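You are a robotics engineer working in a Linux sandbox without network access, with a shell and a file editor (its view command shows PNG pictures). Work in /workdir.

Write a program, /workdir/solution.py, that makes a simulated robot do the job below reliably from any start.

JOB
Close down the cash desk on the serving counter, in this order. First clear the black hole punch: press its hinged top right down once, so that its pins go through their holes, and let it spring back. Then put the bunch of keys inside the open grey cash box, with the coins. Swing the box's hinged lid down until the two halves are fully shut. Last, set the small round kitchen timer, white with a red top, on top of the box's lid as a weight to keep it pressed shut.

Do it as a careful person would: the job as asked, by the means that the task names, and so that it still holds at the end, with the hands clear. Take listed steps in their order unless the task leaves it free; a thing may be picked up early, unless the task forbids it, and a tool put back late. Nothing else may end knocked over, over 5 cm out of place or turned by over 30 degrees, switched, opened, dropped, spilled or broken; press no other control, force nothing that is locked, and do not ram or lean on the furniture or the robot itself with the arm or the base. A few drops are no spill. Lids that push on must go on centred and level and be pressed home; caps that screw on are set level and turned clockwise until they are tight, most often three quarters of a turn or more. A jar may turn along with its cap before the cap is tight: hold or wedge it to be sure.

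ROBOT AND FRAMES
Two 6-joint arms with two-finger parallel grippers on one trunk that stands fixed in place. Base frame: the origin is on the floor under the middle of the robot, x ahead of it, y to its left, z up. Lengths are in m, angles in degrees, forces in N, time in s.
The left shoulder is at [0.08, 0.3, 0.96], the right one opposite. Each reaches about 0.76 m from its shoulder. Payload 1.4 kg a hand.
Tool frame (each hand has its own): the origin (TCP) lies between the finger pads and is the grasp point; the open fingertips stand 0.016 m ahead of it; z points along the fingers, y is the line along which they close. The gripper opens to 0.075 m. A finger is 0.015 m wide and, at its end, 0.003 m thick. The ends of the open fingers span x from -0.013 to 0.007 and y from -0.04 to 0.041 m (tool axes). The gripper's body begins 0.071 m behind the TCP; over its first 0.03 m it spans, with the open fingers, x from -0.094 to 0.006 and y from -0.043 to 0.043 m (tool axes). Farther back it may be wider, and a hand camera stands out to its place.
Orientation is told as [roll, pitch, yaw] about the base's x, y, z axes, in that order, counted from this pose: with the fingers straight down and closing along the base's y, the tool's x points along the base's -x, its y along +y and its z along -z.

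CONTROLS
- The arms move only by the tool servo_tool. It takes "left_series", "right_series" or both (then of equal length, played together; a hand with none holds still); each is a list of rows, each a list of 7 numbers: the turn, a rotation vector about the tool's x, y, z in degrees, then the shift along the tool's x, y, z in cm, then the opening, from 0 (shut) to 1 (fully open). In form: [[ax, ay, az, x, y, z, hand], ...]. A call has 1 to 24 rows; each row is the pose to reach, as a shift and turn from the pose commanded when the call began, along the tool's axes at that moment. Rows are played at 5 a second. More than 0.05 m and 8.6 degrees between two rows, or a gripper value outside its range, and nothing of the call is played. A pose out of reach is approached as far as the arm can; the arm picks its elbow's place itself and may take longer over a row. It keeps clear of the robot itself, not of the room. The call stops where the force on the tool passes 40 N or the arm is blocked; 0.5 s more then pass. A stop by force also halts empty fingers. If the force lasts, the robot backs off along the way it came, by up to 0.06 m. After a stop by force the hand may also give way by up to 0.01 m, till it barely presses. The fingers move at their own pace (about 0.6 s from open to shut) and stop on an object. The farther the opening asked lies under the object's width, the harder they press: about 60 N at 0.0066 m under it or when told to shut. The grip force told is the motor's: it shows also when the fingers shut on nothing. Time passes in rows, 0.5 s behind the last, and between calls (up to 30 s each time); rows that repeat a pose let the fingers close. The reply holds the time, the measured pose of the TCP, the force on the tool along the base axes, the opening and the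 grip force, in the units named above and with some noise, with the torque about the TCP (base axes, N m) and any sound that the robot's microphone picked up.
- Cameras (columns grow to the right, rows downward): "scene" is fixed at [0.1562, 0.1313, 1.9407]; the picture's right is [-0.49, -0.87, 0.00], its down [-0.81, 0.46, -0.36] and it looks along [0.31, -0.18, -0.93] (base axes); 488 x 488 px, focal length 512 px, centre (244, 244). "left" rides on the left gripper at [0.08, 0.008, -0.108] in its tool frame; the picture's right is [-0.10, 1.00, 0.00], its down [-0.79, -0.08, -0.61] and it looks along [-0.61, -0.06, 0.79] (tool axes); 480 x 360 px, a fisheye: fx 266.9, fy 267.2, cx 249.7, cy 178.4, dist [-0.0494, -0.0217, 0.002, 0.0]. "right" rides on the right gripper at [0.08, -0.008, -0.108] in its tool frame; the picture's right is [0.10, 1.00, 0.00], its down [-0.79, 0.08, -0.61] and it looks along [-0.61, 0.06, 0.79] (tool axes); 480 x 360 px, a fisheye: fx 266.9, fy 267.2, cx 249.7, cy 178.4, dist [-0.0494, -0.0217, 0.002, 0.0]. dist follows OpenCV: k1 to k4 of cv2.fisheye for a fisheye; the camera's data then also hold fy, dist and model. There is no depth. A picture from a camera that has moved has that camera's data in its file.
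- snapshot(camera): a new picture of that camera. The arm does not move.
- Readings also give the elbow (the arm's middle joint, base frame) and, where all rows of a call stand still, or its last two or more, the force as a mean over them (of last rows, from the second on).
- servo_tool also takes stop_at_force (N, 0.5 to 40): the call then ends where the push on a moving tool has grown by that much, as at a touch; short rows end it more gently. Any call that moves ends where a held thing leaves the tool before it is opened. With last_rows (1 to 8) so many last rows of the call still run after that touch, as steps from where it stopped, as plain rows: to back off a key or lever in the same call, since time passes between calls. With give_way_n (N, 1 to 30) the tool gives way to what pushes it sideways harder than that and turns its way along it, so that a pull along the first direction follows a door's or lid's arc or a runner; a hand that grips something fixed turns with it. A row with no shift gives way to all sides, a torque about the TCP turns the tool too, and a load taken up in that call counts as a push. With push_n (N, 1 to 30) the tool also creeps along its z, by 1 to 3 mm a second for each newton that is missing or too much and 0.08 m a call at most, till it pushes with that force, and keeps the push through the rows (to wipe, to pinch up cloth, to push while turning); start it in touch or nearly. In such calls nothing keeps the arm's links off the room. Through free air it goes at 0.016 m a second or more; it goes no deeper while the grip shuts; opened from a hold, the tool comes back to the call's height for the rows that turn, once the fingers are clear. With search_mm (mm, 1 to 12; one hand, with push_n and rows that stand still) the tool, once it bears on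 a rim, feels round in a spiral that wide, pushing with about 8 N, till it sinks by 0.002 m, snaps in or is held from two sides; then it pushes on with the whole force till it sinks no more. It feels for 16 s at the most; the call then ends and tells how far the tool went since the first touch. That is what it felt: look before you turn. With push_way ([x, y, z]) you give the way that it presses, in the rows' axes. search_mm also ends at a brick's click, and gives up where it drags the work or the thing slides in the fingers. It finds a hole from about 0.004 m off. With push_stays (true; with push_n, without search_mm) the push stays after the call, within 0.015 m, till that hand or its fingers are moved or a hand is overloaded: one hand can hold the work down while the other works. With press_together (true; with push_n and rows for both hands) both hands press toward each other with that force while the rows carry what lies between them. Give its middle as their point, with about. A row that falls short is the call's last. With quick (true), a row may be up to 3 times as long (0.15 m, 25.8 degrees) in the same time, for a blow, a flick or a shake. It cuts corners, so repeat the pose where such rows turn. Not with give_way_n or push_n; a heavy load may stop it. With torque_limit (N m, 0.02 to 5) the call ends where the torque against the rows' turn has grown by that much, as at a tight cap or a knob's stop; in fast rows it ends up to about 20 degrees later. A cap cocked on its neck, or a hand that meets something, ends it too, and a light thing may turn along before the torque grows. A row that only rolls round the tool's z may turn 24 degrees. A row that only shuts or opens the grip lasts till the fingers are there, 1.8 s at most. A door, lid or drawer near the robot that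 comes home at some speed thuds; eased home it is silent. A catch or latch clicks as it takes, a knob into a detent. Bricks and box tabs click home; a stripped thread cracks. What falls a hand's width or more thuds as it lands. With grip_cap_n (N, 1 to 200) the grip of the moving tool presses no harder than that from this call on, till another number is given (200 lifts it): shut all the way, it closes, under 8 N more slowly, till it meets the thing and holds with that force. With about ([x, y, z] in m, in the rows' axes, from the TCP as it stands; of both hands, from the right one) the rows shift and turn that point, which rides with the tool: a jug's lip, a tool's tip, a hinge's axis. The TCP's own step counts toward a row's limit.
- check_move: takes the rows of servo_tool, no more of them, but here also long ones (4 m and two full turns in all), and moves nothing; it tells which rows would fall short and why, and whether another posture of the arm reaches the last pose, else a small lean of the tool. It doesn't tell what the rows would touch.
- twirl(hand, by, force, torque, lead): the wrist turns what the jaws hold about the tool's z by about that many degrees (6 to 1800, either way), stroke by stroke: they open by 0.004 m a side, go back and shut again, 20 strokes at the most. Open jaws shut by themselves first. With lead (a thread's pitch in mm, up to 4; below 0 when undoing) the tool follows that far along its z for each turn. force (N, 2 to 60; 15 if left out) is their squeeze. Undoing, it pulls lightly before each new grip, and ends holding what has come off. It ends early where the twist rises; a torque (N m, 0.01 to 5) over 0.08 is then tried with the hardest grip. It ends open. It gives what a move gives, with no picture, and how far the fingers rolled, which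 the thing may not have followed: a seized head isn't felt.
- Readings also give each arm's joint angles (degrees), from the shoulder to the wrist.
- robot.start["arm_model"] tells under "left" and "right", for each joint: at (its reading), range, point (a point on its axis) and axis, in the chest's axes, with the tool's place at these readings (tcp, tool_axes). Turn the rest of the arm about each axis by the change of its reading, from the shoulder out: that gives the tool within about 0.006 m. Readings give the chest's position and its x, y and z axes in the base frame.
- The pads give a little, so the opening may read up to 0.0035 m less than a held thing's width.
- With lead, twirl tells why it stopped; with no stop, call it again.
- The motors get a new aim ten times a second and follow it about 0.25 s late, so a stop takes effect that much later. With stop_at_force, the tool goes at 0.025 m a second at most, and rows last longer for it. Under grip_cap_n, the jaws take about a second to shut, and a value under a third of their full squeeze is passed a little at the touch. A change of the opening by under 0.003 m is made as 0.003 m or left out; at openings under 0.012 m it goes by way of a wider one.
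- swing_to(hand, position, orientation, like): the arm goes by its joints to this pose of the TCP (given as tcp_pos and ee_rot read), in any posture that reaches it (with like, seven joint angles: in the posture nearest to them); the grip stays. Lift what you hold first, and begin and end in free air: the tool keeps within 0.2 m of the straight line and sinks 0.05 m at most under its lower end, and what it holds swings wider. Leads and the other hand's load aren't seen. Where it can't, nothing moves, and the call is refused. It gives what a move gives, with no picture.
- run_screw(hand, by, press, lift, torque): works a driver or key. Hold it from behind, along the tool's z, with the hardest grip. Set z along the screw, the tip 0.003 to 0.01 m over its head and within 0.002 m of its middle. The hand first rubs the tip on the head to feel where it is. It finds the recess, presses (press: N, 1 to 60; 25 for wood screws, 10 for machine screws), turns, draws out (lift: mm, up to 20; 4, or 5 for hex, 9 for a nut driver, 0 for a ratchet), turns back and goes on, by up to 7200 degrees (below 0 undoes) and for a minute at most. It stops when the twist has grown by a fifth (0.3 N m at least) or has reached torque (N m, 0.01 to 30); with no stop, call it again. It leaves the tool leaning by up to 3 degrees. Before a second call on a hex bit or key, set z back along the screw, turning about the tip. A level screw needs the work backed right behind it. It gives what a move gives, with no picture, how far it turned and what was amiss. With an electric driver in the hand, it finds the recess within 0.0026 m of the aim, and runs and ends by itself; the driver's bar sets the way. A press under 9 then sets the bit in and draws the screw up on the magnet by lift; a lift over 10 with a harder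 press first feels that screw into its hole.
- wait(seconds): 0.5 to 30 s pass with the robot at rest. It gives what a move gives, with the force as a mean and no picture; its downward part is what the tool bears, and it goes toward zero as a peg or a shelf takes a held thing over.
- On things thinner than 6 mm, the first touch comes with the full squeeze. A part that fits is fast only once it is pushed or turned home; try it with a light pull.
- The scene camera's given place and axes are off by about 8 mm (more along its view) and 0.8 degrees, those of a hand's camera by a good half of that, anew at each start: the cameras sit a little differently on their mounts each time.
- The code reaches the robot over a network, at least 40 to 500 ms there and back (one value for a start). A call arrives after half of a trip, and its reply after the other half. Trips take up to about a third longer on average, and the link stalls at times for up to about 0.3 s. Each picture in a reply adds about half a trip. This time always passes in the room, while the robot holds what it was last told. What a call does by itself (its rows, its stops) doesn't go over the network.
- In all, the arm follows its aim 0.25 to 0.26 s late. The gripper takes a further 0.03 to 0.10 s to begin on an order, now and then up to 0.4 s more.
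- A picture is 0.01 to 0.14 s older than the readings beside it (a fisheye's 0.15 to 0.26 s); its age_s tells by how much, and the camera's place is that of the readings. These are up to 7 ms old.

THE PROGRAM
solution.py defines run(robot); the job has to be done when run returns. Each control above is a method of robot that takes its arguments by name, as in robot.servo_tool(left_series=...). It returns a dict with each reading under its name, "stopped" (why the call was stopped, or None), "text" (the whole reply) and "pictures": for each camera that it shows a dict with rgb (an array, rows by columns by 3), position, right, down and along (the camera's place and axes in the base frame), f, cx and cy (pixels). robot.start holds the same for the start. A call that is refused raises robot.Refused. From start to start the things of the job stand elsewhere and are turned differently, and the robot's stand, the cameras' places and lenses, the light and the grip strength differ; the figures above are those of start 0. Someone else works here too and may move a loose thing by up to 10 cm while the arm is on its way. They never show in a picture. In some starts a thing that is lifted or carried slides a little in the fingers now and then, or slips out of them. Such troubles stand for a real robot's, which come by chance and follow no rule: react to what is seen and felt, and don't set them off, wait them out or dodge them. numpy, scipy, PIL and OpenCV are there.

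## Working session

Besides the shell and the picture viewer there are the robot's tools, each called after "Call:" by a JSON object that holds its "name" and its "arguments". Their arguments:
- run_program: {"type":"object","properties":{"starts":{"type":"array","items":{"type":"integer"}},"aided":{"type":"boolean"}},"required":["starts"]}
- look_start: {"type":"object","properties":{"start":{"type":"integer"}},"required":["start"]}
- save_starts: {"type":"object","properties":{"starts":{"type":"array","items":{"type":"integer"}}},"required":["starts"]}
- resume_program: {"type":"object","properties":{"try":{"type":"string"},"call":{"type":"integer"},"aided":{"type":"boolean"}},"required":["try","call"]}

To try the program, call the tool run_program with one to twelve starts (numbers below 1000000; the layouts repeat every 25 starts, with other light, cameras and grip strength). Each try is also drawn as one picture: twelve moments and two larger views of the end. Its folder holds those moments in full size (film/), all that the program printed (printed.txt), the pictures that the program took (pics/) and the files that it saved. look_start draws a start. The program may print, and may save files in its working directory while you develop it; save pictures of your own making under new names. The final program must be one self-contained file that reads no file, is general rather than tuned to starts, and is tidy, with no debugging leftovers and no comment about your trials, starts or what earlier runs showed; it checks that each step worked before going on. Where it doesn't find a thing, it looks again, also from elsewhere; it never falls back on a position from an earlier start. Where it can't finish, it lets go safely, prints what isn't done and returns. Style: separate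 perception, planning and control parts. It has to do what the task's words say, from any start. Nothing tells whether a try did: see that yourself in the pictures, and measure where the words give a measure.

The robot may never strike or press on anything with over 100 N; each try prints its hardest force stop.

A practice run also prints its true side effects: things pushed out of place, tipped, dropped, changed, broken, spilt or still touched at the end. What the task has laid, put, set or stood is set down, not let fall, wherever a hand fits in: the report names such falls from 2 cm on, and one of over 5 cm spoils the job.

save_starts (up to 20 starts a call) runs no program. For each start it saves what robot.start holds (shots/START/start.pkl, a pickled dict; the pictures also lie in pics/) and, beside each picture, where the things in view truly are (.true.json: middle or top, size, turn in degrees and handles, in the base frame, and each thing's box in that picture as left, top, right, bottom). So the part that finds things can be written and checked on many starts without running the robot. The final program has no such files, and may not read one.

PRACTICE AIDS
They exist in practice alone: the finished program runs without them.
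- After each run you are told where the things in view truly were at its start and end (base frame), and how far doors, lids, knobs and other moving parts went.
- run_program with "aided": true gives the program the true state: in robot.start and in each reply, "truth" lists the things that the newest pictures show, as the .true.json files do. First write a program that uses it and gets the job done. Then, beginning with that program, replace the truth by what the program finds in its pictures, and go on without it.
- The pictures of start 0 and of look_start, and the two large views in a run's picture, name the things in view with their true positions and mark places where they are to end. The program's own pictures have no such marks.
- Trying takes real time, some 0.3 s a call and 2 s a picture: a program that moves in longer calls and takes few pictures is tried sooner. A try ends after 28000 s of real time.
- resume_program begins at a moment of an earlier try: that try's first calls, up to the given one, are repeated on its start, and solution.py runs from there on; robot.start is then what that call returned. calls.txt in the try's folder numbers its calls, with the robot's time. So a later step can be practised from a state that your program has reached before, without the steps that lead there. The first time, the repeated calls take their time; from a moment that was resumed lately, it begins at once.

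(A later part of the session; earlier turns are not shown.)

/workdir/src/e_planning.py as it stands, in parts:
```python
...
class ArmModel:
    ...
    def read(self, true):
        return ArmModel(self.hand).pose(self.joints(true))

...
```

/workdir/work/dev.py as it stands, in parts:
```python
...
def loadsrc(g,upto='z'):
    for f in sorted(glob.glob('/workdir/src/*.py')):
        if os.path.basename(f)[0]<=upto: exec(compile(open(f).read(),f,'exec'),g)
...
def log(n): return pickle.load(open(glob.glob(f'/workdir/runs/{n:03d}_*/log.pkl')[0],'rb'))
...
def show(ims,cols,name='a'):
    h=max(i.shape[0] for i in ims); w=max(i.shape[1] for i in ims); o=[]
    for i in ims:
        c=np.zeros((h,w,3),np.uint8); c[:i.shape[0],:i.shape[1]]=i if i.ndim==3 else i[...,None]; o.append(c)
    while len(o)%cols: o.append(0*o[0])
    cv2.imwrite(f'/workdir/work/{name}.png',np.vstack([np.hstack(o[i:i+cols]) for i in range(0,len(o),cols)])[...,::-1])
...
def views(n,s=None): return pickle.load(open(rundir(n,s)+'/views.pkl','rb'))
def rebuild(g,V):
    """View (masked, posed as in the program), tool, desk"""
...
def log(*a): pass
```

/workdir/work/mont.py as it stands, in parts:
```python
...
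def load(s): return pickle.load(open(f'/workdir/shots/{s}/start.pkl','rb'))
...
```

View /workdir/work/a.png

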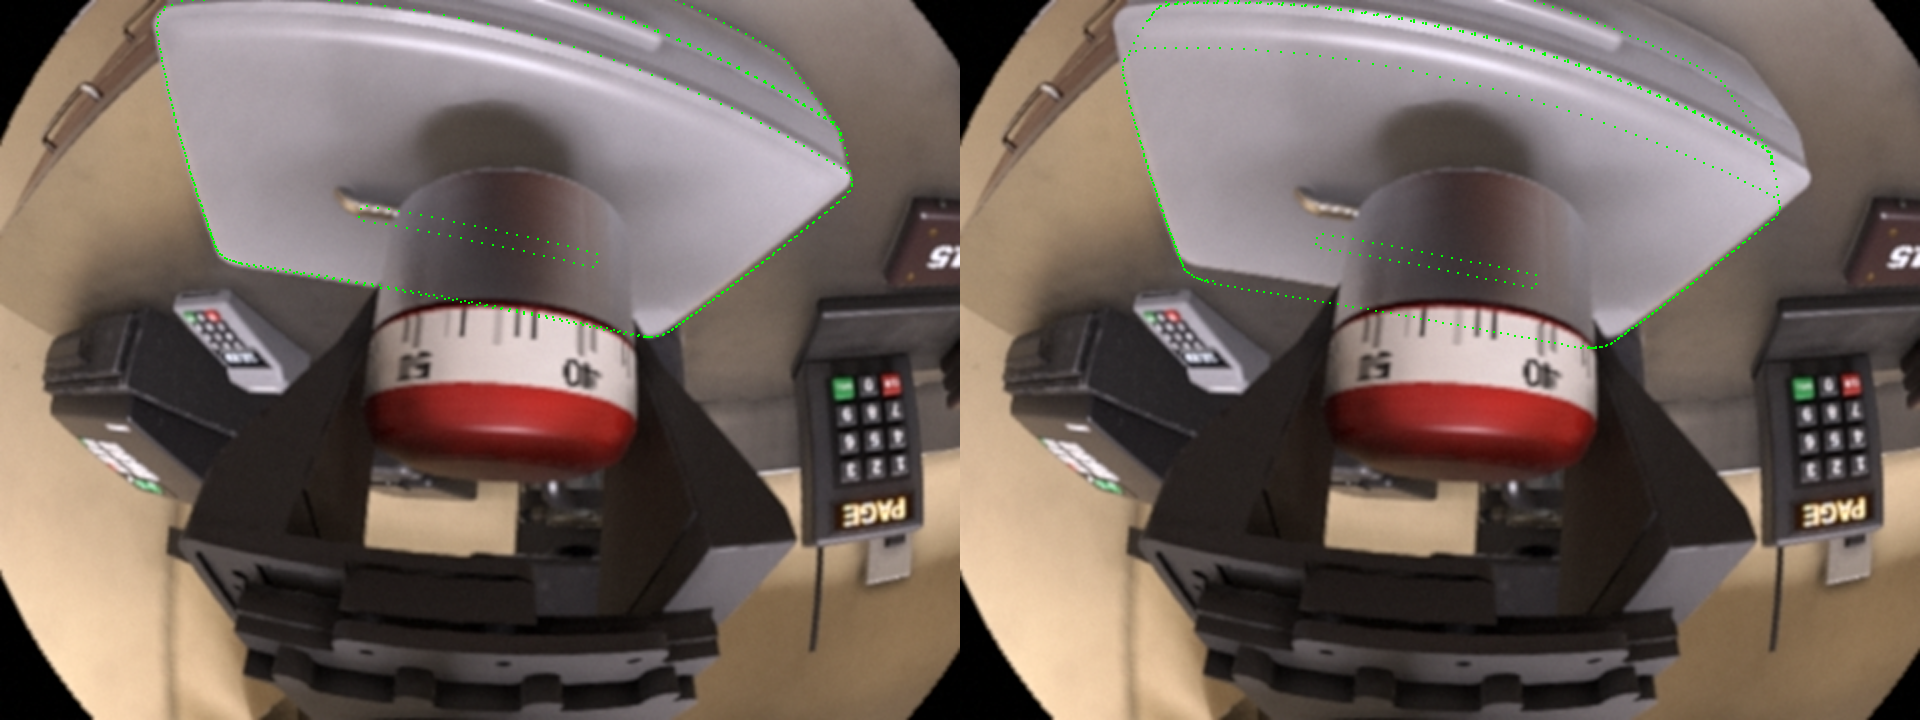

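```bash
cd /workdir && for s in 15 10; do sed -n '/STEP swing_lid/,/STEP weight_lid/p' runs/017_start$s/log.txt | cut -c1-170; echo; done; sed -n '/STEP weight_lid/,$p' runs/017_start19/log.txt | cut -c1-170
```

```text
[88]   STEP swing_lid
[88]   plan box left cost 8.6 [-16.5  44.5  86.9 -35.3 -40.1  83.3]
[94]   see box [ 560.3 -172.9  883.8] 86.4 match 0.41 share 0.38
[95]   see box [ 559.  -172.1  880. ] 85.6 match 0.64 share 1.00
[98]    lid 0 [0.7 0.9 0.1] [-2.   3.  -0.1] 6.961 
[101]    lid 1 [-5.9 -3.5  1. ] [-12.3  -4.1   1.5] 10.19 
[102]    lid 2 [-1.5  0.   4. ] [-11.4  -3.8   5.6] 6.223 
[103]    lid 3 [1.8 0.9 2.1] [-7.5 -3.   7.1] 6.721 
[104]    lid 4 [-0.5  1.1 -0.8] [-6.4 -2.2  5.8] 10.99 
[107]    lid 5 [ 3.3  1.9 -0.8] [0.2 0.3 3.3] 2.002 
[110]    lid 6 [1.4 0.6 1.3] [4.1 1.9 5.2] 6.837 
[112]    lid 7 [ 1.3  0.4 -1.1] [5.8 2.7 2. ] 6.656 
[115]   TROUBLE the left hand met something on its way
[116] heard: click
[118]   see box [ 558.8 -173.3  880.4] 85.6 match 0.61 share 1.00
[118]   lid 0
[118]   see timer [434.3  40.  880. ] -0.0 match 0.65 share 1.00
[118]   see punch [516.3 163.8 880. ] -0.3 match 0.49 share 1.00
[118]   STEP latch_lid
[118]   plan box right cost 2.6 [12.  45.4 48.8 49.6  1.7  5. ]
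[121]   see box [ 558.8 -173.8  884.6] 86.5 match 0.59 share 0.57
[123]     sink below -14.5 lag 3.2 force 4.7 [1.4 0.4]
[124]     sink below -10.3 lag 6.9 force 1.8 [-1.7 -0.4]
[125]     sink below 2.3 lag 2.3 force 8.1 [-1.4 -0.9]
[126]     sink below 2.9 lag 9.6 force 6.4 [-1.3 -0.7]
[127]     sink below 3.1 lag 17.2 force 7.6 [-2.2 -0.5]
[128]     sink below 3.6 lag 24.6 force 8.4 [-2.8 -0.9]
[129]     sink below 4.0 lag 31.9 force 8.9 [-3.5 -1.4]
[130]     sink below 4.5 lag 39.3 force 12.1 [-4.4 -0.1]
[131]     sink below 5.0 lag 46.6 force 11.5 [-5.9 -1.4]
[132]     sink below 5.5 lag 53.4 force 6.6 [-17.6  -4.3]
[133]     sink below 9.7 lag 56.7 force 10.6 [-26.4  -5.6]
[134]     sink below 9.8 lag 64.3 force 12.4 [-23.7  -4.6]
[135]     sink below 9.8 lag 74.2 force 9.1 [-13.8  -2.4]
[136]     sink below 9.8 lag 82.4 force 17.0 [-12.9  -2. ]
[137]     sink below 9.8 lag 92.2 force 17.9 [-12.   -1.8]
[138]     sink below 9.8 lag 103.2 force 19.7 [-11.2  -2. ]
[139] STOPPED stopped in row 3 (right hand): the arm was blocked (hand on something outside); the commanded pose is now the measured one
[140]   STEP weight_lid

[81]   STEP swing_lid
[81]   plan box right cost 6.6 [ 50.9 -40.8 160.6  -7.8  -9.4  72.3]
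[85]   see box [468.5 -80.4 879.1] -168.0 match 0.48 share 0.85
[88]    lid 0 [-0.5 -0.4 -0.1] [-0.5 -0.2  2.6] 1.487 
[91]    lid 1 [-0.4 -2.8 -3.7] [-2.4 -6.  -8.2] 6.034 
[92]    lid 2 [ 0.3 -0.7  0.8] [-2.3 -5.3 -7.1] 4.724 
[94]    lid 3 [1.5 2.5 5. ] [-0.6 -1.2 -0. ] 4.206 
[95]    lid 4 [ 1.9 -0.9  6.2] [ 1.  -1.1  5.4] 2.775 
[97]    lid 5 [-0.2  0.2  0.5] [ 0.4 -0.3  5.1] 1.871 
[99]    lid 6 [-2.3  2.9 -3.3] [-3.7  5.9 -0.4] 2.657 
[99]    lid 7 [-0.9 -3.6 -2.4] [-3.7  5.9 -0.4] 2.657 
[101]    lid 8 [-0.6 -0.3 -1.2] [-4.1  5.4 -1.7] 1.049 
[103]    lid 9 [-0.  -3.3 -2.3] [-4.3  3.2 -4.5] 0.8718 
[105]    lid 10 [-1.1  0.4 -2.5] [ -5.9   4.5 -10. ] 1.446 
[106]    lid 11 [-0.8 -3.8 -1.9] [ -6.8   1.5 -12.6] 0.866 
[108]    lid 12 [-1.3  1.2 -3.9] [ -8.7   4.2 -20.5] 1.17 
[112]   TROUBLE the right hand met something on its way
[116]   see box [467.6 -87.1 878.6] -165.7 match 0.53 share 1.00
[116]   lid 105
[116]   see timer [440.4  83.7 880. ] -0.0 match 0.60 share 1.00
[116]   see keys [464.  -75.1 880. ] -31.2 match 0.37 share 1.00
[116]   see punch [471.7 213.4 880. ] 0.7 match 0.52 share 1.00
[116]   plan box right cost 5.5 [ 53.8 -36.5 156.   -7.3 -12.7  56. ]
[119]   see box [469.3 -84.3 880. ] -165.3 match 0.56 share 0.78
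[123]    lid 0 [ 0.2 -0.2  0. ] [-1.5 -0.6  2. ] 1.806 
[126]    lid 1 [ 0.5 -3.2 -2.4] [-0.7 -6.1 -4. ] 1.245 
[127]    lid 2 [ 1.3  0.3 -0.1] [ 0.2 -4.1 -3.9] 1.253 
[129]    lid 3 [0.6 2.  2.3] [ 0.1 -0.3 -0.8] 3.151 
[130]    lid 4 [ 0.6 -2.   4.9] [ 0.3 -1.   3.5] 3.265 
[132]    lid 5 [-0.7  1.2  1.3] [-0.6  1.1  4.1] 2.439 
[135]    lid 6 [-1.5  3.3  0.6] [-4.4 10.3  4.9] 2.241 
[135]    lid 7 [ 0.9 -5.7  3.1] [-4.4 10.3  4.9] 2.241 
[137]    lid 8 [ 0.2 -1.  -2.2] [-4.  12.   2.7] 4.042 
[142]    lid 9 [-1.2 -2.  -6.8] [ -4.9  -2.5 -16.6] 3.24 
[145]    lid 10 [-1.2  3.3  0.7] [ -7.2   4.4 -12.5] 1.606 
[146]    lid 11 [ 0.9 -2.   3.2] [ -6.5   3.2 -10.7] 1.304 
[148]    lid 12 [ 1.7 -1.  -0.7] [ -4.3   1.5 -12. ] 3.673 
[152]    lid 13 [ 0.9 -2.2 -1.6] [ -2.4  -4.6 -12. ] 0.9165 
[154] heard: click
[156]    lid 14 [-0.1  0.1 -0.6] [-0.1  1.8  0.4] 2.193 heard: click
[158]    lid 15 [1.7 0.7 0.4] [1.8 2.5 4.4] 2.704 heard: click
[162]   see box [467.9 -86.1 880.4] -165.7 match 0.58 share 1.00
[162]   lid 0
[162]   see timer [440.4  83.7 880. ] 0.0 match 0.61 share 1.00
[162]   see punch [471.7 213.4 880. ] 0.6 match 0.53 share 1.00
[162]   STEP latch_lid
[162]   STEP weight_lid

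[127]   STEP weight_lid
[127]   plan timer right cost 1.3 [ 39.3  57.5  39.4  35.8 -10.8  -7.9]
[131]   see timer [563.2  85.9 886.6] 0.0 match 0.49 share 1.00
[135]   see timer [566.2  84.1 886.6] -0.0 match 0.45 share 1.00
[138]   see timer [566.7  84.8 887.6] -0.0 match 0.49 share 0.84
[138]   miss [-1.   0.6  1.8]
[140]   grip 0.0608
[146]   held [21.2 -0.  22.1] [-0.6  0.4] 0.0608 [ -4.1  -3.1 -20.2]
[146]   see timer [567.1  84.7 915.7] -0.2 match 0.00 share 0.00
[146]   TROUBLE the timer is not seen in the fingers
[152]     sink below -17.8 lag 12.4 force 10.7 [-2.5 -0.9]
[153]     sink below -17.2 lag 16.9 force 2.4 [-2.8 -0.9]
[154]     sink below -17.2 lag 21.9 force 7.7 [-2.2 -1.6]
[160]   see box [ 494.7 -128.2  892. ] -175.2 match 0.56 share 1.00
[160]   lid 0
[160]   see timer [560.9  83.7 880. ] -0.0 match 0.77 share 1.00
[160]   see punch [508.8 213.5 880. ] 0.8 match 0.45 share 1.00
[160]   plan timer right cost 1.3 [ 39.3  56.4  41.4  34.9 -10.8  -8. ]
[164]   see timer [562.7  84.5 886.1] -0.0 match 0.49 share 1.00
[167]   see timer [565.1  82.2 886.4] -0.0 match 0.48 share 1.00
[171]   see timer [565.6  83.6 887.5] -0.0 match 0.49 share 0.82
[171]   miss [-0.4  0.7  1.1]
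[173]   grip 0.0608
[178]   held [22.9  5.3 16.5] [-2.5  4.1] 0.0608 [ -4.3  -2.  -20. ]
[178]   see timer [560.4  86.1 915.8] 0.0 match 0.44 share 0.72
[182]   see box [ 493.7 -133.5  883.8] -175.7 match 0.64 share 0.36
[183]   held [21.   1.5 21.3] [ 4.8 -0.3] 0.0608 [  1.8  -1.4 -16.1]
[183]   see timer [ 496.8  -83.1 1001.8] 59.4 match 0.59 share 0.56
[185]     sink below -11.1 lag -17.0 force 3.0 [ 0.8 -0.1]
[186]     sink below -6.6 lag -16.5 force 6.5 [0.5 0.2]
[187]     sink below -6.1 lag -11.9 force 6.0 [-0.3 -0.5]
[188]     sink below -5.9 lag -7.1 force 5.9 [-0.7 -0.7]
[189]     sink below -5.4 lag -2.5 force 7.5 [-0.3 -1.2]
[190]     sink below -4.9 lag 2.0 force 8.6 [-0.1 -2.1]
[191]     sink below -3.5 lag 5.6 force 7.8 [-0.1 -3.2]
[192]     sink below -1.9 lag 9.0 force 8.0 [-0.  -4.7]
[193]     sink below -1.2 lag 13.3 force 7.2 [-0.3 -4.8]
[199]   see box [ 494.9 -128.2  891.3] -175.2 match 0.54 share 1.00
[199]   lid 0
[199]   see timer [492.9 -94.5 964.5] 0.0 match 0.75 share 1.00
[199]   see punch [508.8 213.5 880. ] 0.7 match 0.45 share 1.00
```

```bash
cd /workdir/work && cat t_moves.py; python3 t_moves.py 17 10 105 116; python3 t_moves.py 17 15 108 118; cat > t_k.py <<'E'
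from dev import *
loadsrc(globals())
ims=[]
for s,lo,hi in ((15,96,119),(10,100,117),(19,146,146),(19,178,178)):
  for V in views(17,s):
    if lo<=V['n']<=hi:
      v,t,d=rebuild(globals(),V); im=cv2.resize(v.rgb,(640,480) if t is not None else (480,480)); cv2.putText(im,f"{s}:{V['n']}",(5,20),0,.7,(0,255,0),2); ims.append(im)
show(ims,3)
E
OMP_NUM_THREADS=1 python3 t_k.py
```

```text
from dev import *
loadsrc(globals())
np.set_printoptions(precision=1, suppress=True, linewidth=200)
n,s,a,b=map(int,sys.argv[1:5])
for m in pickle.load(open(rundir(n,s)+'/moves.pkl','rb')):
    if a<=m['n']<=b:
        aim=Pose(*m['aims'][-1]); r=Pose(*m['read'])
        print(m['n'],m['hand'][0],len(m['aims']),'aim',1000*aim.p,'lag',1000*(r.p-aim.p),'rot',to_rotvec(r.R@aim.R.T),f"F {m['force']:.0f} w {1000*m['width']:.1f}",'J',np.array(m['joints']).round().astype(int),'aimJ',ArmModel(m['hand']).joints(aim).round().astype(int))
105 r 1 aim [ 369.4 -112.7 1022.7] lag [ -5.9   4.5 -10. ] rot [-0.2  2.6  1.7] F 1 w 75.0 J [ 45 -24   0 146  -9 105 -54] aimJ [ 44 -24 146 -11 -16  56]
106 r 2 aim [ 368.4 -103.7 1015.1] lag [ -6.8   1.5 -12.6] rot [-1.2  3.2  1.4] F 1 w 75.0 J [ 47 -22   0 146 -11 107 -54] aimJ [ 46 -22 147 -14 -19  55]
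107 r 4 aim [ 366.2  -92.8 1006.5] lag [ -7.7   3.2 -17.9] rot [-1.2  3.6  1.8] F 4 w 75.0 J [ 50 -18   0 150 -19 109 -65] aimJ [ 49 -19 150 -22 -21  67]
108 r 1 aim [ 366.9  -93.  1009.7] lag [ -8.7   4.2 -20.5] rot [-1.2  4.   2.1] F 1 w 75.0 J [ 50 -18   0 150 -19 110 -67] aimJ [ 50 -19 150 -22 -22  69]
110 r 4 aim [ 368.4  -87.2 1002. ] lag [-11.2   3.5 -27.4] rot [-2.5  5.2  1.6] F 5 w 75.0 J [ 46 -18   0 153 -22  97 -73] aimJ [ 44 -20 153 -26  -8  75]
111 r 1 aim [ 370.   -86.1 1005.9] lag [-13.    2.7 -31.8] rot [-2.7  6.2  1.7] F 5 w 75.0 J [ 44 -19   0 154 -22  93 -74] aimJ [ 43 -20 154 -27  -4  76]
112 r 1 aim [ 371.7  -85.1 1010. ] lag [-14.4   1.9 -35.6] rot [-3.2  7.   1.7] F 6 w 75.0 J [ 44 -19   0 154 -22  93 -74] aimJ [ 43 -20 154 -28  -4  77]
113 r 22 aim [ 327.8 -248.5 1184.2] lag [ 0.6  3.3 -3.1] rot [-0.4  0.2  0.7] F 3 w 75.0 J [ 19 -57   0 138   6  94 -33] aimJ [ 18 -57 137   6  -4  33]
115 r 36 aim [ 225.4 -414.4 1022.4] lag [-0.8  0.1 -1.2] rot [-0.3 -0.   0.3] F 3 w 75.0 J [-35 -17   0 109  75  86 -15] aimJ [-35 -17 109  76   4  15]
108 l 5 aim [ 527.9  -59.8 1078.9] lag [1.7 0.9 3.6] rot [-0.  -1.1  1. ] F 8 w 74.9 J [ 23  36   0  75 -12  34  17] aimJ [-23  36  75 -12 -58  17]
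109 l 1 aim [ 527.6  -60.6 1078.1] lag [3.2 1.5 4.5] rot [ 0.  -1.7  1.6] F 2 w 74.9 J [ 23  36   0  73 -12  33  19] aimJ [-23  37  73 -11 -58  19]
110 l 1 aim [ 526.3  -61.3 1077.2] lag [4.1 1.9 5.2] rot [-0.2 -1.8  1.6] F 7 w 74.9 J [ 23  37   0  73 -11  32  19] aimJ [-23  38  73 -11 -59  20]
111 l 5 aim [ 533.   -62.  1074.1] lag [4.6 2.4 2.6] rot [ 0.1 -1.6  1.9] F 8 w 74.9 J [ 22  40   0  69 -11  32  31] aimJ [-22  41  69 -11 -60  32]
112 l 1 aim [ 533.   -62.3 1075.4] lag [5.8 2.7 2. ] rot [ 0.  -1.6  2.2] F 7 w 74.9 J [ 22  41   0  68 -11  32  34] aimJ [-22  42  68 -10 -60  34]
113 l 4 aim [ 542.8  -69.1 1071.6] lag [  9.9   5.6 -15.6] rot [0.9 1.  2.1] F 13 w 74.9 J [ 23  40   0  74 -15  42  37] aimJ [-24  38  75 -16 -49  38]
114 l 3 aim [ 540.4  -72.7 1088.4] lag [ 11.    8.1 -28.9] rot [2.1 3.4 1.8] F 8 w 74.9 J [ 24  39   0  75 -14  45  38] aimJ [-25  36  76 -17 -46  38]
115 l 3 aim [ 539.3  -75.4 1102.3] lag [ 11.5   8.9 -35.3] rot [2.6 4.4 1.9] F 8 w 74.9 J [ 24  38   0  76 -16  46  38] aimJ [-25  35  76 -19 -45  39]
117 l 45 aim [ 235.7  424.  1024.9] lag [ 3.8 -0.5  1.1] rot [-0.4 -0.6 -0.1] F 2 w 74.9 J [-35 -18   0 109  71  85 -15] aimJ [ 36 -19 110  71  -4 -16]
```

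View /workdir/work/a.png

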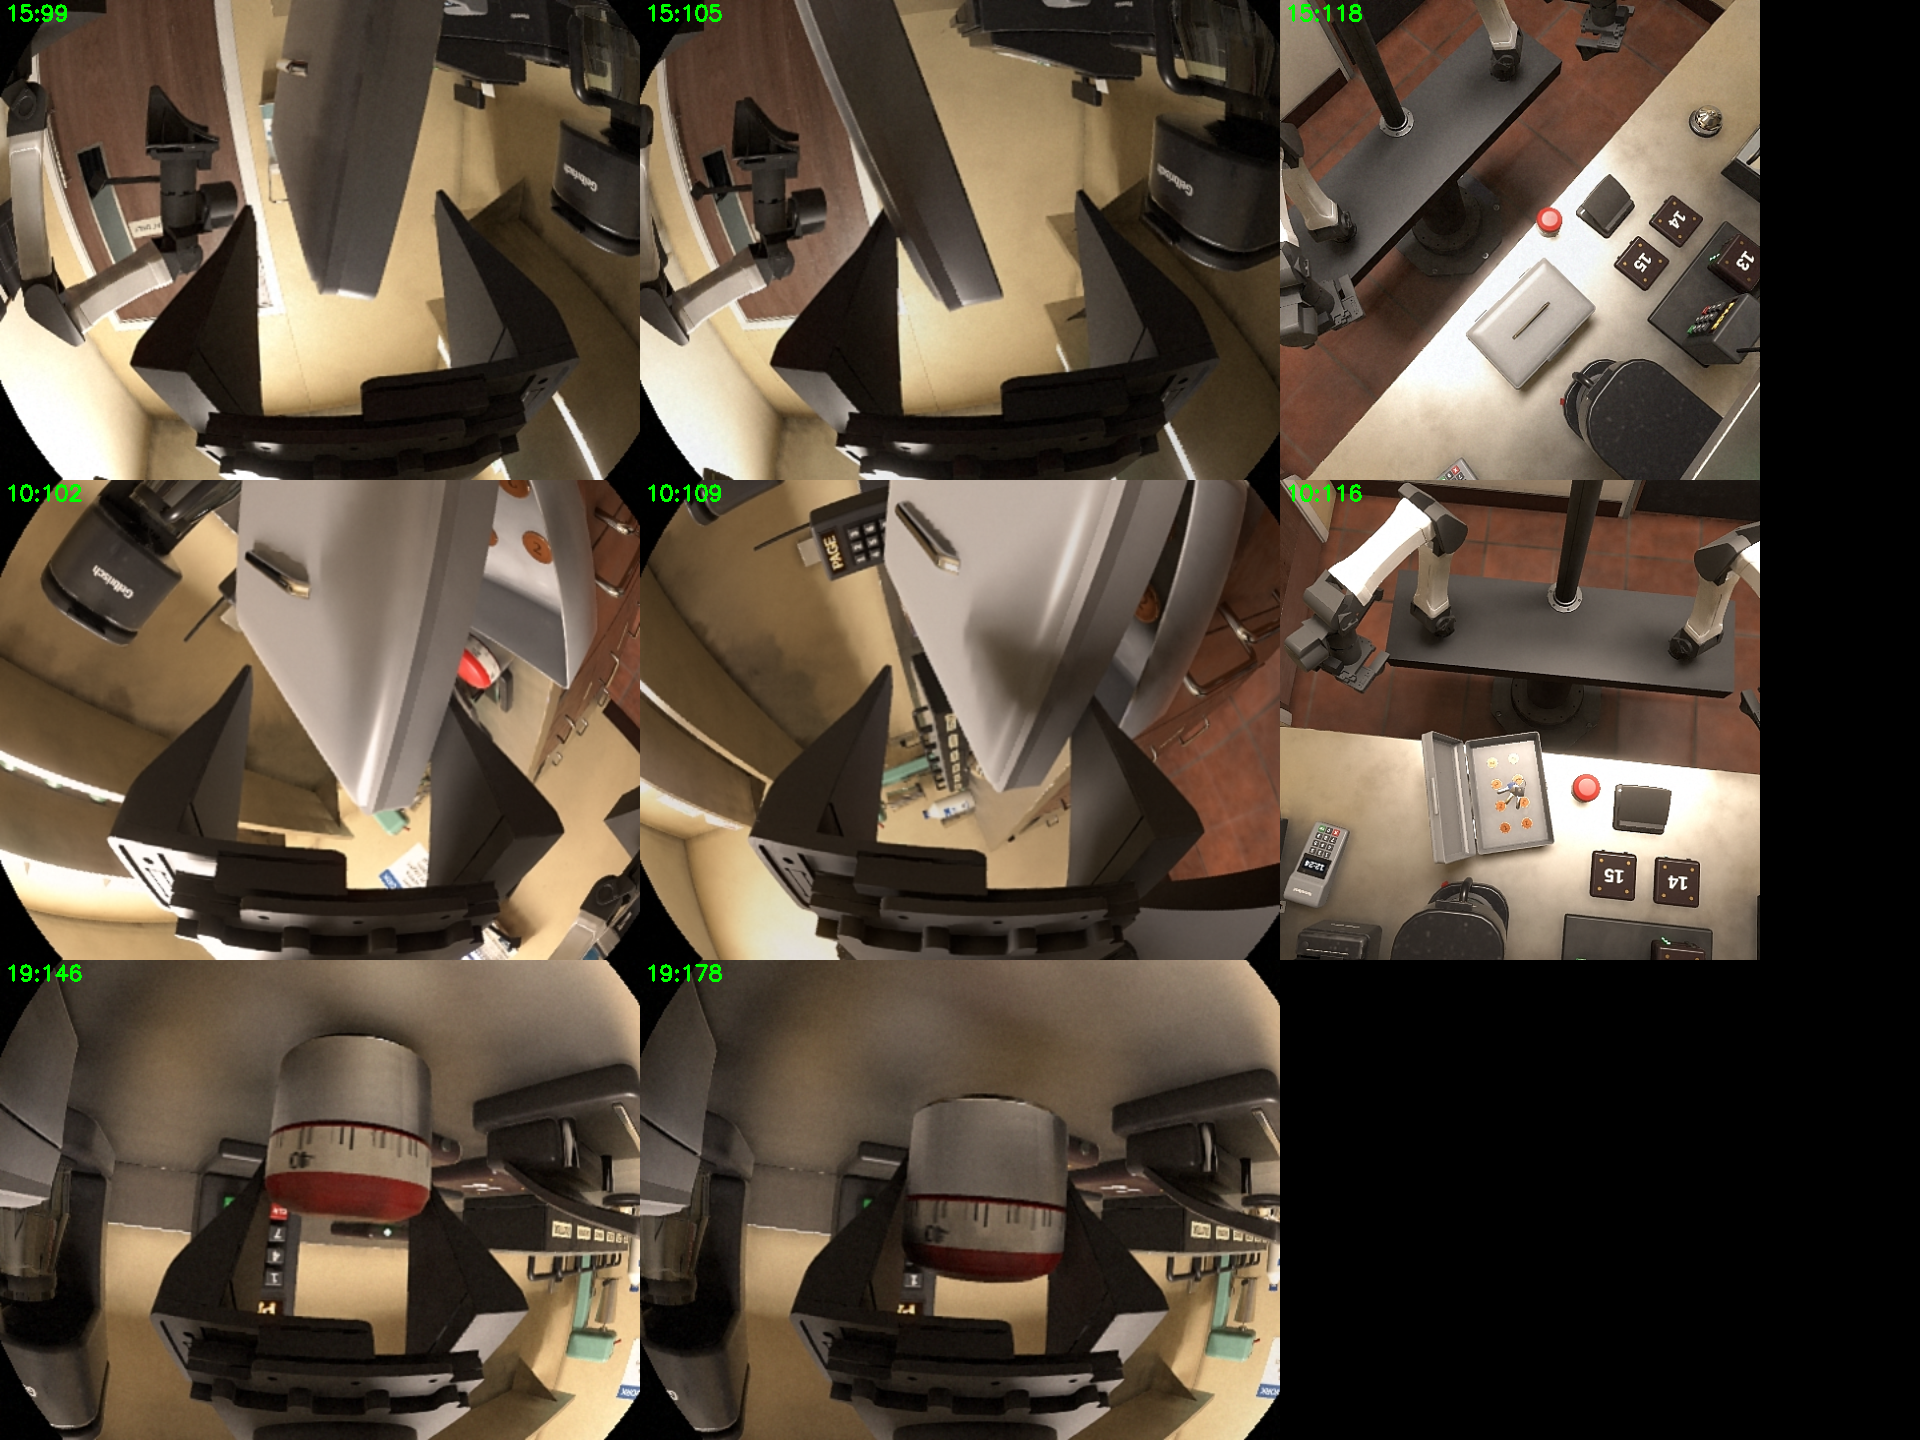

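```bash
cd /workdir/work && cat > t_k.py <<'E'
from dev import *
import re
np.set_printoptions(precision=1, suppress=True, linewidth=200)
for d in sorted(glob.glob('/workdir/runs/01[2-9]_*')):
    if not os.path.exists(d+'/log.txt'): continue
    L=open(d+'/log.txt').read().splitlines(); step=''
    M=pickle.load(open(d+'/moves.pkl','rb')) if os.path.exists(d+'/moves.pkl') else []
    out=[]
    for i,l in enumerate(L):
        if 'STEP' in l: step=l.split()[-1]
        if 'left the tool' in l and 'TROUBLE' not in l or 'lost their load' in l:
            n=int(re.match(r'\[(\d+)',l)[1]); m=[m for m in M if m['n']>=n]
            g=max([int(re.match(r'\[(\d+)',k)[1]) for k in L[:i] if '  grip' in k] or [0])
            out.append(f"SLIP {step} call {n} (grip {g}) at {1000*m[0]['read'][0] if m else ''} {l[-110:-50]}")
        if step=='latch_lid' and 'plan' in l: out.append('LATCH')
        if 'click' in l and l.split()[1]=='heard:': out.append('click@'+step)
    print(d[14:],out)
E
python3 t_k.py; for s in 22 4 1; do sed -n '/STEP clear_punch/,/STEP stow/p' ../runs/017_start$s/log.txt | cut -c1-100; done
```

```text
012_start0 ['click@swing_lid']
012_start14 []
012_start16 ['SLIP stow_keys call 82 (grip 0) at  TOPPED stopped in row 2 (right hand): the held thing left th', 'SLIP stow_keys call 113 (grip 82) at  TOPPED stopped in row 2 (right hand): the held thing left th', 'SLIP stow_keys call 167 (grip 135) at  TOPPED stopped in row 1 (right hand): the held thing left th']
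012_start2 ['SLIP stow_keys call 65 (grip 62) at  TOPPED stopped in row 8 (right hand): the held thing left th', 'click@swing_lid']
012_start3 ['SLIP stow_keys call 111 (grip 107) at  TOPPED stopped in row 8 (right hand): the held thing left th']
012_start5 ['click@swing_lid']
012_start7 ['SLIP stow_keys call 74 (grip 0) at  TOPPED stopped in row 1 (right hand): the held thing left th', 'click@swing_lid']
012_start9 []
013_start14 []
013_start16 []
013_start2 []
013_start3 []
014_start0 ['click@swing_lid']
014_start14 []
014_start16 ['click@swing_lid']
014_start2 []
014_start3 ['click@swing_lid']
014_start9 ['click@swing_lid']
016_start14 ['click@swing_lid']
016_start15 ['click@swing_lid', 'LATCH']
016_start2 ['click@swing_lid']
016_start22 ['click@swing_lid']
016_start4 ['click@swing_lid']
016_start6 ['click@swing_lid']
016_start8 ['click@swing_lid']
016_start9 ['click@swing_lid']
017_start1 ['click@swing_lid']
017_start10 ['click@swing_lid']
017_start14 ['click@swing_lid']
017_start15 ['click@swing_lid', 'LATCH']
017_start19 ['click@swing_lid']
017_start2 ['click@swing_lid']
017_start22 ['click@swing_lid']
017_start4 ['SLIP stow_keys call 61 (grip 58) at [ 486.  -424.4  901.7] TOPPED stopped in row 1 (right hand): the held thing left th', 'click@swing_lid']
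[23]   STEP clear_punch
[23]   plan punch left cost 1.4 [-4.7 36.3 64.1 60.5  0.6  1. ]
[28]   see punch [572.4 260.8 882.7] -0.8 match 0.64 share 1.00
[33]     sink below -11.8 lag -6.9 force 6.5 [-0.4  0.1]
[34]     sink below -3.9 lag -5.8 force 8.3 [-0.5  0.2]
[35]     sink below -0.1 lag -0.7 force 7.6 [-0.4  0.1]
[36]     sink below 0.3 lag 7.9 force 8.4 [-0.6  0.3]
[37]     sink below 1.0 lag 16.1 force 9.1 [-1.8  0.5]
[38]     sink below 3.3 lag 22.7 force 10.9 [-2.5  0.4]
[39]     sink below 5.4 lag 29.6 force 10.4 [-3.7  0. ]
[40]     sink below 7.6 lag 36.3 force 12.3 [-3.5  0.3]
[41]     sink below 10.0 lag 42.9 force 14.9 [-3.5  0.5]
[42]     sink below 12.7 lag 49.2 force 16.6 [-3.4  0.3]
[43]     sink below 15.7 lag 55.2 force 20.1 [-3.5  0.4]
[44]     sink below 18.6 lag 61.3 force 20.9 [-3.8  0. ]
[45]     sink below 22.3 lag 66.5 force 22.8 [-4.5  0.7]
[46] heard: thud
[46]     sink below 24.8 lag 73.0 force 25.9 [-4.9  0.5]
[48]   STEP stow_keys
[22]   STEP clear_punch
[22]   plan punch left cost 1.0 [-11.6  27.6  75.9  58.5  -0.3   3.9]
[27]   see punch [524.4 209.6 881.3] -0.2 match 0.56 share 1.00
[29]     sink below -16.5 lag -3.7 force 5.0 [-0.   0.2]
[30]     sink below -7.2 lag -4.0 force 5.3 [-0.3  0.3]
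[31]     sink below -1.0 lag -1.2 force 9.4 [-0.4  0.5]
[32]     sink below 0.1 lag 7.0 force 4.1 [-0.2  0.5]
[33]     sink below 1.9 lag 14.2 force 8.6 [-0.1  0.1]
[34]     sink below 6.3 lag 18.8 force 11.2 [0.1 0.3]
[35]     sink below 8.5 lag 25.7 force 11.0 [ 0.3 -0. ]
[36]     sink below 12.2 lag 31.1 force 13.4 [0.2 0.2]
[37]     sink below 17.2 lag 35.1 force 15.6 [-0.3  0.1]
[38]     sink below 20.5 lag 40.7 force 17.8 [-0.7 -0.3]
[39] heard: thud
[39]     sink below 23.8 lag 46.5 force 20.7 [-1.5  0.1]
[41]   STEP stow_keys
[23]   STEP clear_punch
[23]   plan punch left cost 0.6 [-11.8  23.3  83.2  62.   -3.4   1.6]
[28]   see punch [457.5 221.5 885. ] -0.6 match 0.60 share 1.00
[31]     sink below -15.9 lag -2.6 force 8.7 [-0.3  0.5]
[32]     sink below -7.0 lag -2.5 force 5.0 [0.3 0.7]
[33]     sink below -1.9 lag 1.5 force 7.3 [-0.3  0.7]
[34]     sink below -1.3 lag 10.1 force 8.1 [-0.   0.6]
[35]     sink below 1.4 lag 16.4 force 10.5 [0.7 0.6]
[36]     sink below 3.5 lag 23.4 force 12.8 [0.6 0.6]
[37]     sink below 7.3 lag 28.6 force 15.4 [0.5 0.3]
[38]     sink below 9.7 lag 35.3 force 16.4 [0.7 0.6]
[39]     sink below 13.3 lag 40.7 force 19.9 [ 0.1 -0.2]
[40]     sink below 16.6 lag 46.5 force 21.2 [-0.5  0.1]
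[41]     sink below 20.4 lag 51.7 force 24.1 [-1.1 -0.3]
[42] heard: thud
[42]     sink below 25.2 lag 55.9 force 27.6 [-1.9 -0. ]
[44]   STEP stow_keys
```

```bash
cd /workdir && cat src/e_planning.py; sed -n 1,175p src/a_geometry.py | grep -n "^def \|^class \|    def " 
```

```text
# ======================================================================================
# Planning
# ======================================================================================

SIDES = {"left": 1.0, "right": -1.0}
SHOULDER_OUT, UPPER_ARM, FOREARM, WRIST_LINK = 0.02, 0.26395, 0.25224, 0.074
ELBOW_OFFSET = 13.76
WRIST_IN_TOOL = np.array([-0.0425, 0.0, -0.1667])
LEAST_BEND = 9.0
JOINT_LIMITS = np.array([[-102, 102], [-62, 117], [ELBOW_OFFSET + LEAST_BEND, 174], [-87.5, 87.5], [-87.5, 87.5], [-117.5, 117.5]])
# Plans keep off the limits, so that there is room left to correct the arm's sag.
JOINT_RANGE = JOINT_LIMITS + np.c_[[1.5, 1.5, 9.0, 1.5, 1.5, 1.5], np.full(6, -1.5)]
JOINT_LEVERS = np.array([0.45, 0.4, 0.35, 0.25, 0.18, 0.1]) * np.pi / 180

# Balls that cover the hand behind its fingers: x, y, z in the tool frame and radius.
HAND_BALLS = np.array([(x, y, -0.085, 0.021) for x in (-0.08, -0.056, -0.032, -0.008) for y in (-0.03, 0.0, 0.03)]
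                      + [(-0.0425, 0.0, z, 0.036) for z in (-0.115, -0.145)]
                      + [(x, 0.0, -0.125, 0.015) for x in (0.0, 0.02, 0.04, 0.06)]
                      + [(0.09, y, -0.114, 0.022) for y in (-0.008, 0.008)])
ARM_RADII = np.array([0.04] * 7 + [0.037] * 2 + [0.035] * 2)


def finger_points(width):
    """Points along the fingers' edges, by finger (+y first), from the tips on."""
    corners = np.array([finger_corners(side, width) for side in (1, -1)])
    levels = [a + t * (b - a) for a, b in zip(corners.swapaxes(0, 1), corners.swapaxes(0, 1)[1:]) for t in (0, 1 / 3, 2 / 3)]
    return np.concatenate(levels + [corners[:, -1]], axis=1)


@dataclass
class Block:
    """An obstacle: a box with rounded upright edges, or only the wall round it."""
    pose: Pose
    half: tuple
    radius: float = 0.0
    hollow: bool = False
    doubt: float = 0.0

    def distance(self, points):
        x, y, z = np.moveaxis(np.abs((points - self.pose.p) @ self.pose.R) - self.half, -1, 0)
        across = corner_distance(x + self.radius, y + self.radius) - self.radius
        return corner_distance(np.abs(across + 0.003) - 0.003 if self.hollow else across, z) - self.doubt


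def corner_distance(a, b):
    return np.hypot(np.maximum(a, 0), np.maximum(b, 0)) + np.minimum(np.maximum(a, b), 0)


def slab(xs, ys, zs):
    bounds = np.array([xs, ys, zs], float)
    return Block(Pose(bounds.mean(1), np.eye(3)), np.diff(bounds)[:, 0] / 2)


def upright_block(pose, half, height, radius=0.011, hollow=False):
    return Block(pose @ standing(0, 0, height / 2), (*half, height / 2), radius, hollow)


class ArmModel:
    """An arm's kinematics and body, with what is known of the error of its readings."""

    def __init__(self, hand, joint_error=np.zeros(6), shift=np.zeros(3)):
        self.hand = hand
        self.joint_error = joint_error
        self.base = np.array([0.06, 0.3 * SIDES[hand], 0.96]) + shift

    def true(self, read):
        return self.pose(ArmModel(self.hand).joints(read))

    def read(self, true):
        return ArmModel(self.hand).pose(self.joints(true))

    def bearing(self, point):
        return np.degrees(np.arctan2(point[..., 1] - self.base[1], point[..., 0] - self.base[0]))

    def joints(self, pose):
        wrist = pose.at(WRIST_IN_TOOL)
        pan = self.bearing(wrist)
        m = turn(2, -pan) @ pose.R @ FINGERS_DOWN
        pitch = np.arctan2(m[..., 0, 2], m[..., 2, 2]) + np.pi
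        out = np.linalg.norm((wrist - self.base)[..., :2], axis=-1) - SHOULDER_OUT - WRIST_LINK * np.sin(pitch)
        up = wrist[..., 2] - self.base[2] - WRIST_LINK * np.cos(pitch)
        stretch = (out ** 2 + up ** 2 - UPPER_ARM ** 2 - FOREARM ** 2) / (2 * UPPER_ARM * FOREARM)
        bend = np.arccos(np.clip(stretch, -1, np.cos(np.radians(LEAST_BEND))))
        lift = np.arctan2(out, up) - np.arctan2(FOREARM * np.sin(bend), UPPER_ARM + FOREARM * np.cos(bend))
        elbow = bend + np.radians(ELBOW_OFFSET)
        return np.degrees(np.stack([np.radians(pan), lift, elbow, pitch - lift - elbow, np.arcsin(np.clip(-m[..., 1, 2], -1, 1)),
                                    np.arctan2(m[..., 1, 0], m[..., 1, 1])], -1)) - self.joint_error

    def within_limits(self, pose):
        """The pose itself, or the one that the arm can take in its stead."""
        return self.pose(self.joints(pose).clip(*JOINT_LIMITS.T))

    def slack(self, pose):
        """By how many degrees the joints stay inside their ranges; below zero out of reach."""
        joints = self.joints(pose)
        return np.minimum(joints - JOINT_RANGE[:, 0], JOINT_RANGE[:, 1] - joints).min(-1)

    def _links(self, joints):
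        pan, lift, elbow, pitch, yaw, roll = np.moveaxis(joints + self.joint_error, -1, 0)
        upper, fore, last = (turn(2, pan) @ turn(1, a) for a in (lift, lift + elbow - ELBOW_OFFSET, lift + elbow + pitch))
        middle = self.base + SHOULDER_OUT * turn(2, pan)[..., 0] + UPPER_ARM * upper[..., 2]
        wrist = middle + FOREARM * fore[..., 2] + WRIST_LINK * last[..., 2]
        axes = last @ FINGERS_DOWN @ turn(0, yaw) @ turn(2, roll) @ FINGERS_DOWN
        balls = [middle + t * FOREARM * fore[..., 2] for t in np.linspace(0, 1, 7)]
        balls += [wrist - t * last[..., 2] for t in (0.037, 0.0)] + [wrist - t * last[..., 0] for t in (0.03, 0.06)]
        return Pose(wrist - axes @ WRIST_IN_TOOL, axes), np.stack(balls, -2)

    def pose(self, joints):
        return self._links(joints)[0]

    def balls(self, pose):
        """Centres and radii of balls that cover forearm and hand, less the fingers."""
        centres = np.concatenate([pose.apply(HAND_BALLS[:, :3]), self._links(self.joints(pose))[1]], -2)
        return centres, np.r_[HAND_BALLS[:, 3], ARM_RADII]

    def gaps(self, pose, width, blocks, touchable=(), load=None):
        """The gap between the arm and each obstacle. The fingers and their load may meet what is `touchable`."""
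        body, radii = self.balls(pose)
        ends = finger_points(width).reshape(-1, 3)
        ends = pose.apply(ends if load is None else np.vstack([ends, load]))
        gaps = np.stack([(block.distance(body) - radii).min(-1) for block in (*blocks, *touchable)], -1)
        for i, block in enumerate(blocks):
            gaps[..., i] = np.minimum(gaps[..., i], block.distance(ends).min(-1))
        return gaps


@dataclass
class Desk:
    """Where the things of the job are believed to be. All that lies behind them counts as taken."""
    box: Pose = None
    lid: float = LID_OPEN
    punch: Pose = None
    timer: Pose = None
    keys: Pose = None
    back: float = 0.5
    doubt: float = 0.0

    def extend(self):
        """Move the back of the free room behind every thing that has been seen."""
        shapes = ((self.box, np.vstack([part.points for part in box_parts(self.lid)[0]])), (self.punch, PUNCH_BASE.points),
                  (self.timer, TIMER.points), (self.keys, circle(0.04, 0.0)))
        self.back = max([self.back] + [pose.apply(points)[:, 0].max() + 0.03 for pose, points in shapes if pose is not None])

    def over_box(self, pose, inset):
        """Whether a thing's middle is at least `inset` inside the box's outline."""
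        return pose is not None and bool(np.all(np.abs(self.box.inverse().at(pose.p)[:2]) < BOX_HALF - inset))

    def lid_block(self, angle):
        return upright_block(self.box @ lid_pose(angle), BOX_HALF, LID_THICK)

    def _named(self):
        blocks = {"counter": slab((0.0, 2), (-2, 2), (0, COUNTER_Z)),
                  "back": slab((self.back, 2), (-2, 2), (0, 2)),
                  "robot": slab((-1, 0.14), (-0.1, 0.1), (0, 2))}
        if self.box is None:
            blocks["unknown"] = slab((0.34, 2), (-2, 2), (0, COUNTER_Z + 0.24))
        else:
            blocks["walls"] = upright_block(self.box, BOX_HALF, BOX_RIM_Z, hollow=True)
            blocks["lid"] = self.lid_block(self.lid)
            blocks["handle"] = upright_block(self.box @ lid_pose(self.lid), HANDLE_HALF, LID_THICK + 0.011, 0.004)
        if self.punch is not None:
            blocks["punch"] = upright_block(self.punch, (0.051, 0.0545), 0.074)
        if self.timer is not None:
            blocks["timer"] = upright_block(self.timer, (TIMER_RADIUS,) * 2, TIMER_HEIGHT, TIMER_RADIUS)
        return blocks

    def blocks(self, *without):
        return [block for name, block in self._named().items() if name not in without]

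    def in_transit(self):
        """Obstacles on a long way: there the hand also keeps above small things, wherever they are."""
        return [replace(block, doubt=self.doubt) for block in self.blocks()] + [slab((0.0, 2), (-2, 2), (0, COUNTER_Z + 0.055))]

    def only(self, *names):
        return [block for name, block in self._named().items() if name in names]


def joint_path(corners, count):
    """`count` joint vectors along each leg between the corners (batch, corner, joint)."""
    t = np.linspace(0, 1, count + 1)[1:, None]
    legs = corners[..., :-1, None, :] + t * np.diff(corners, axis=-2)[..., None, :]
    return legs.reshape(*corners.shape[:-2], -1, 6)


def joint_length(corners):
    return np.linalg.norm(np.diff(corners, axis=-2) * JOINT_LEVERS, axis=-1).sum(-1)


def plan_route(arm, start, goal, width, blocks, load=None):
    """Joint corners of a way through free air, or None.

    Near its ends it may pass each obstacle as closely as they do. A load is carried as low as
    it can be, and not out over the counter's front edge.
    """
    wanted, front = (0.03, -1.0) if load is None else (0.025, min(start.p[0], goal.p[0]) - 0.015)
    ends = stack([start, goal])
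    first, last = arm.joints(ends)
    gap_first, gap_last = arm.gaps(ends, width, blocks, load=load)

    def rate(corners):
        """What each way lacks in room, and its cost."""
        poses = arm.pose(joint_path(corners, 18))
        allowed = np.minimum(gap_first + 0.25 * np.linalg.norm(poses.p - start.p, axis=-1, keepdims=True),
                             gap_last + 0.25 * np.linalg.norm(poses.p - goal.p, axis=-1, keepdims=True))
        lacking = np.minimum(allowed - 0.003, wanted) - arm.gaps(poses, width, blocks, load=load)
        lacking = np.maximum(lacking.max(-1), front - poses.p[..., 0]).clip(0).max(-1)
        height = 0.0 if load is None else poses.p[..., 2].max(-1)
        return lacking, joint_length(corners) + 2 * height + 30 * lacking + (lacking > 0)

    def scattered(corners, scale):
        noise = RNG.normal(size=corners[:, 1:-1].shape) * [12, 14, 14, 20, 15, 20] * RNG.uniform(0.2, 1.0, (len(corners), 1, 1))
        middle = (corners[:, 1:-1] + scale * noise).clip(JOINT_RANGE[:, 0] + 3, JOINT_RANGE[:, 1] - 3)
        return np.concatenate([corners[:, :1], middle, corners[:, -1:]], axis=1)

    if rate(np.array([first, last]))[0] == 0:
        return np.array([first, last])
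    for vias in (1, 2, 3, 3) if load is None else (2, 3, 3):
        share = np.pad(np.sort(RNG.random((1500, vias)), axis=1), ((0, 0), (1, 1)), constant_values=(0, 1))
        ways = first + share[..., None] * (last - first)
        ways[:, 1:-1] += [0, -8, -4, 0, 0, 0]
        ways = scattered(ways, 1.5)
        tight = arm.gaps(arm.pose(ways[:, 1:-1]), width, blocks, load=load).min((1, 2)) < wanted
        ways = ways[np.argsort(joint_length(ways) + 10 * tight)[:150]]
        for generation in range(14):
            lacking, cost = rate(ways)
            best = np.argsort(cost)[:6]
            if lacking[best[0]] == 0 and (load is None or generation == 13):
                return ways[best[0]]
            ways = np.concatenate([ways[best], scattered(np.repeat(ways[best], 8, axis=0), 0.6 * 0.87 ** generation)])
    return None
25:def unit(v):
29:def turn(axis, degrees):
41:def from_rotvec(degrees):
45:def to_rotvec(matrix):
49:def pointing(azimuth, tilt, roll=0.0, lean=0.0):
55:class Pose:
60:    def __getitem__(self, index):
63:    def __matmul__(self, other):
66:    def at(self, point):
70:    def apply(self, points):
74:    def inverse(self):
78:    def shifted(self, shift):
81:    def backed(self, distance):
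85:    def yaw(self):
89:def standing(x, y, z, yaw=0.0):
93:def stack(poses, axis=0):
97:def combinations(*choices):
102:def apart(a, b):
107:def upright(pose, level=None):
111:def between(a, b, step, turn_step):
118:def rounded_rectangle(half_x, half_y, radius, z, per_corner=4):
126:def circle(radius, z, count=32):
131:def cuboid(xs, ys, zs):
135:def sample_line(corners, spacing, closed=False):
148:class Solid:
151:    def __init__(self, *points):
157:    def moved(self, pose):
160:    def outline(self, eye):
168:    def hides(self, points, eye, grow):
```

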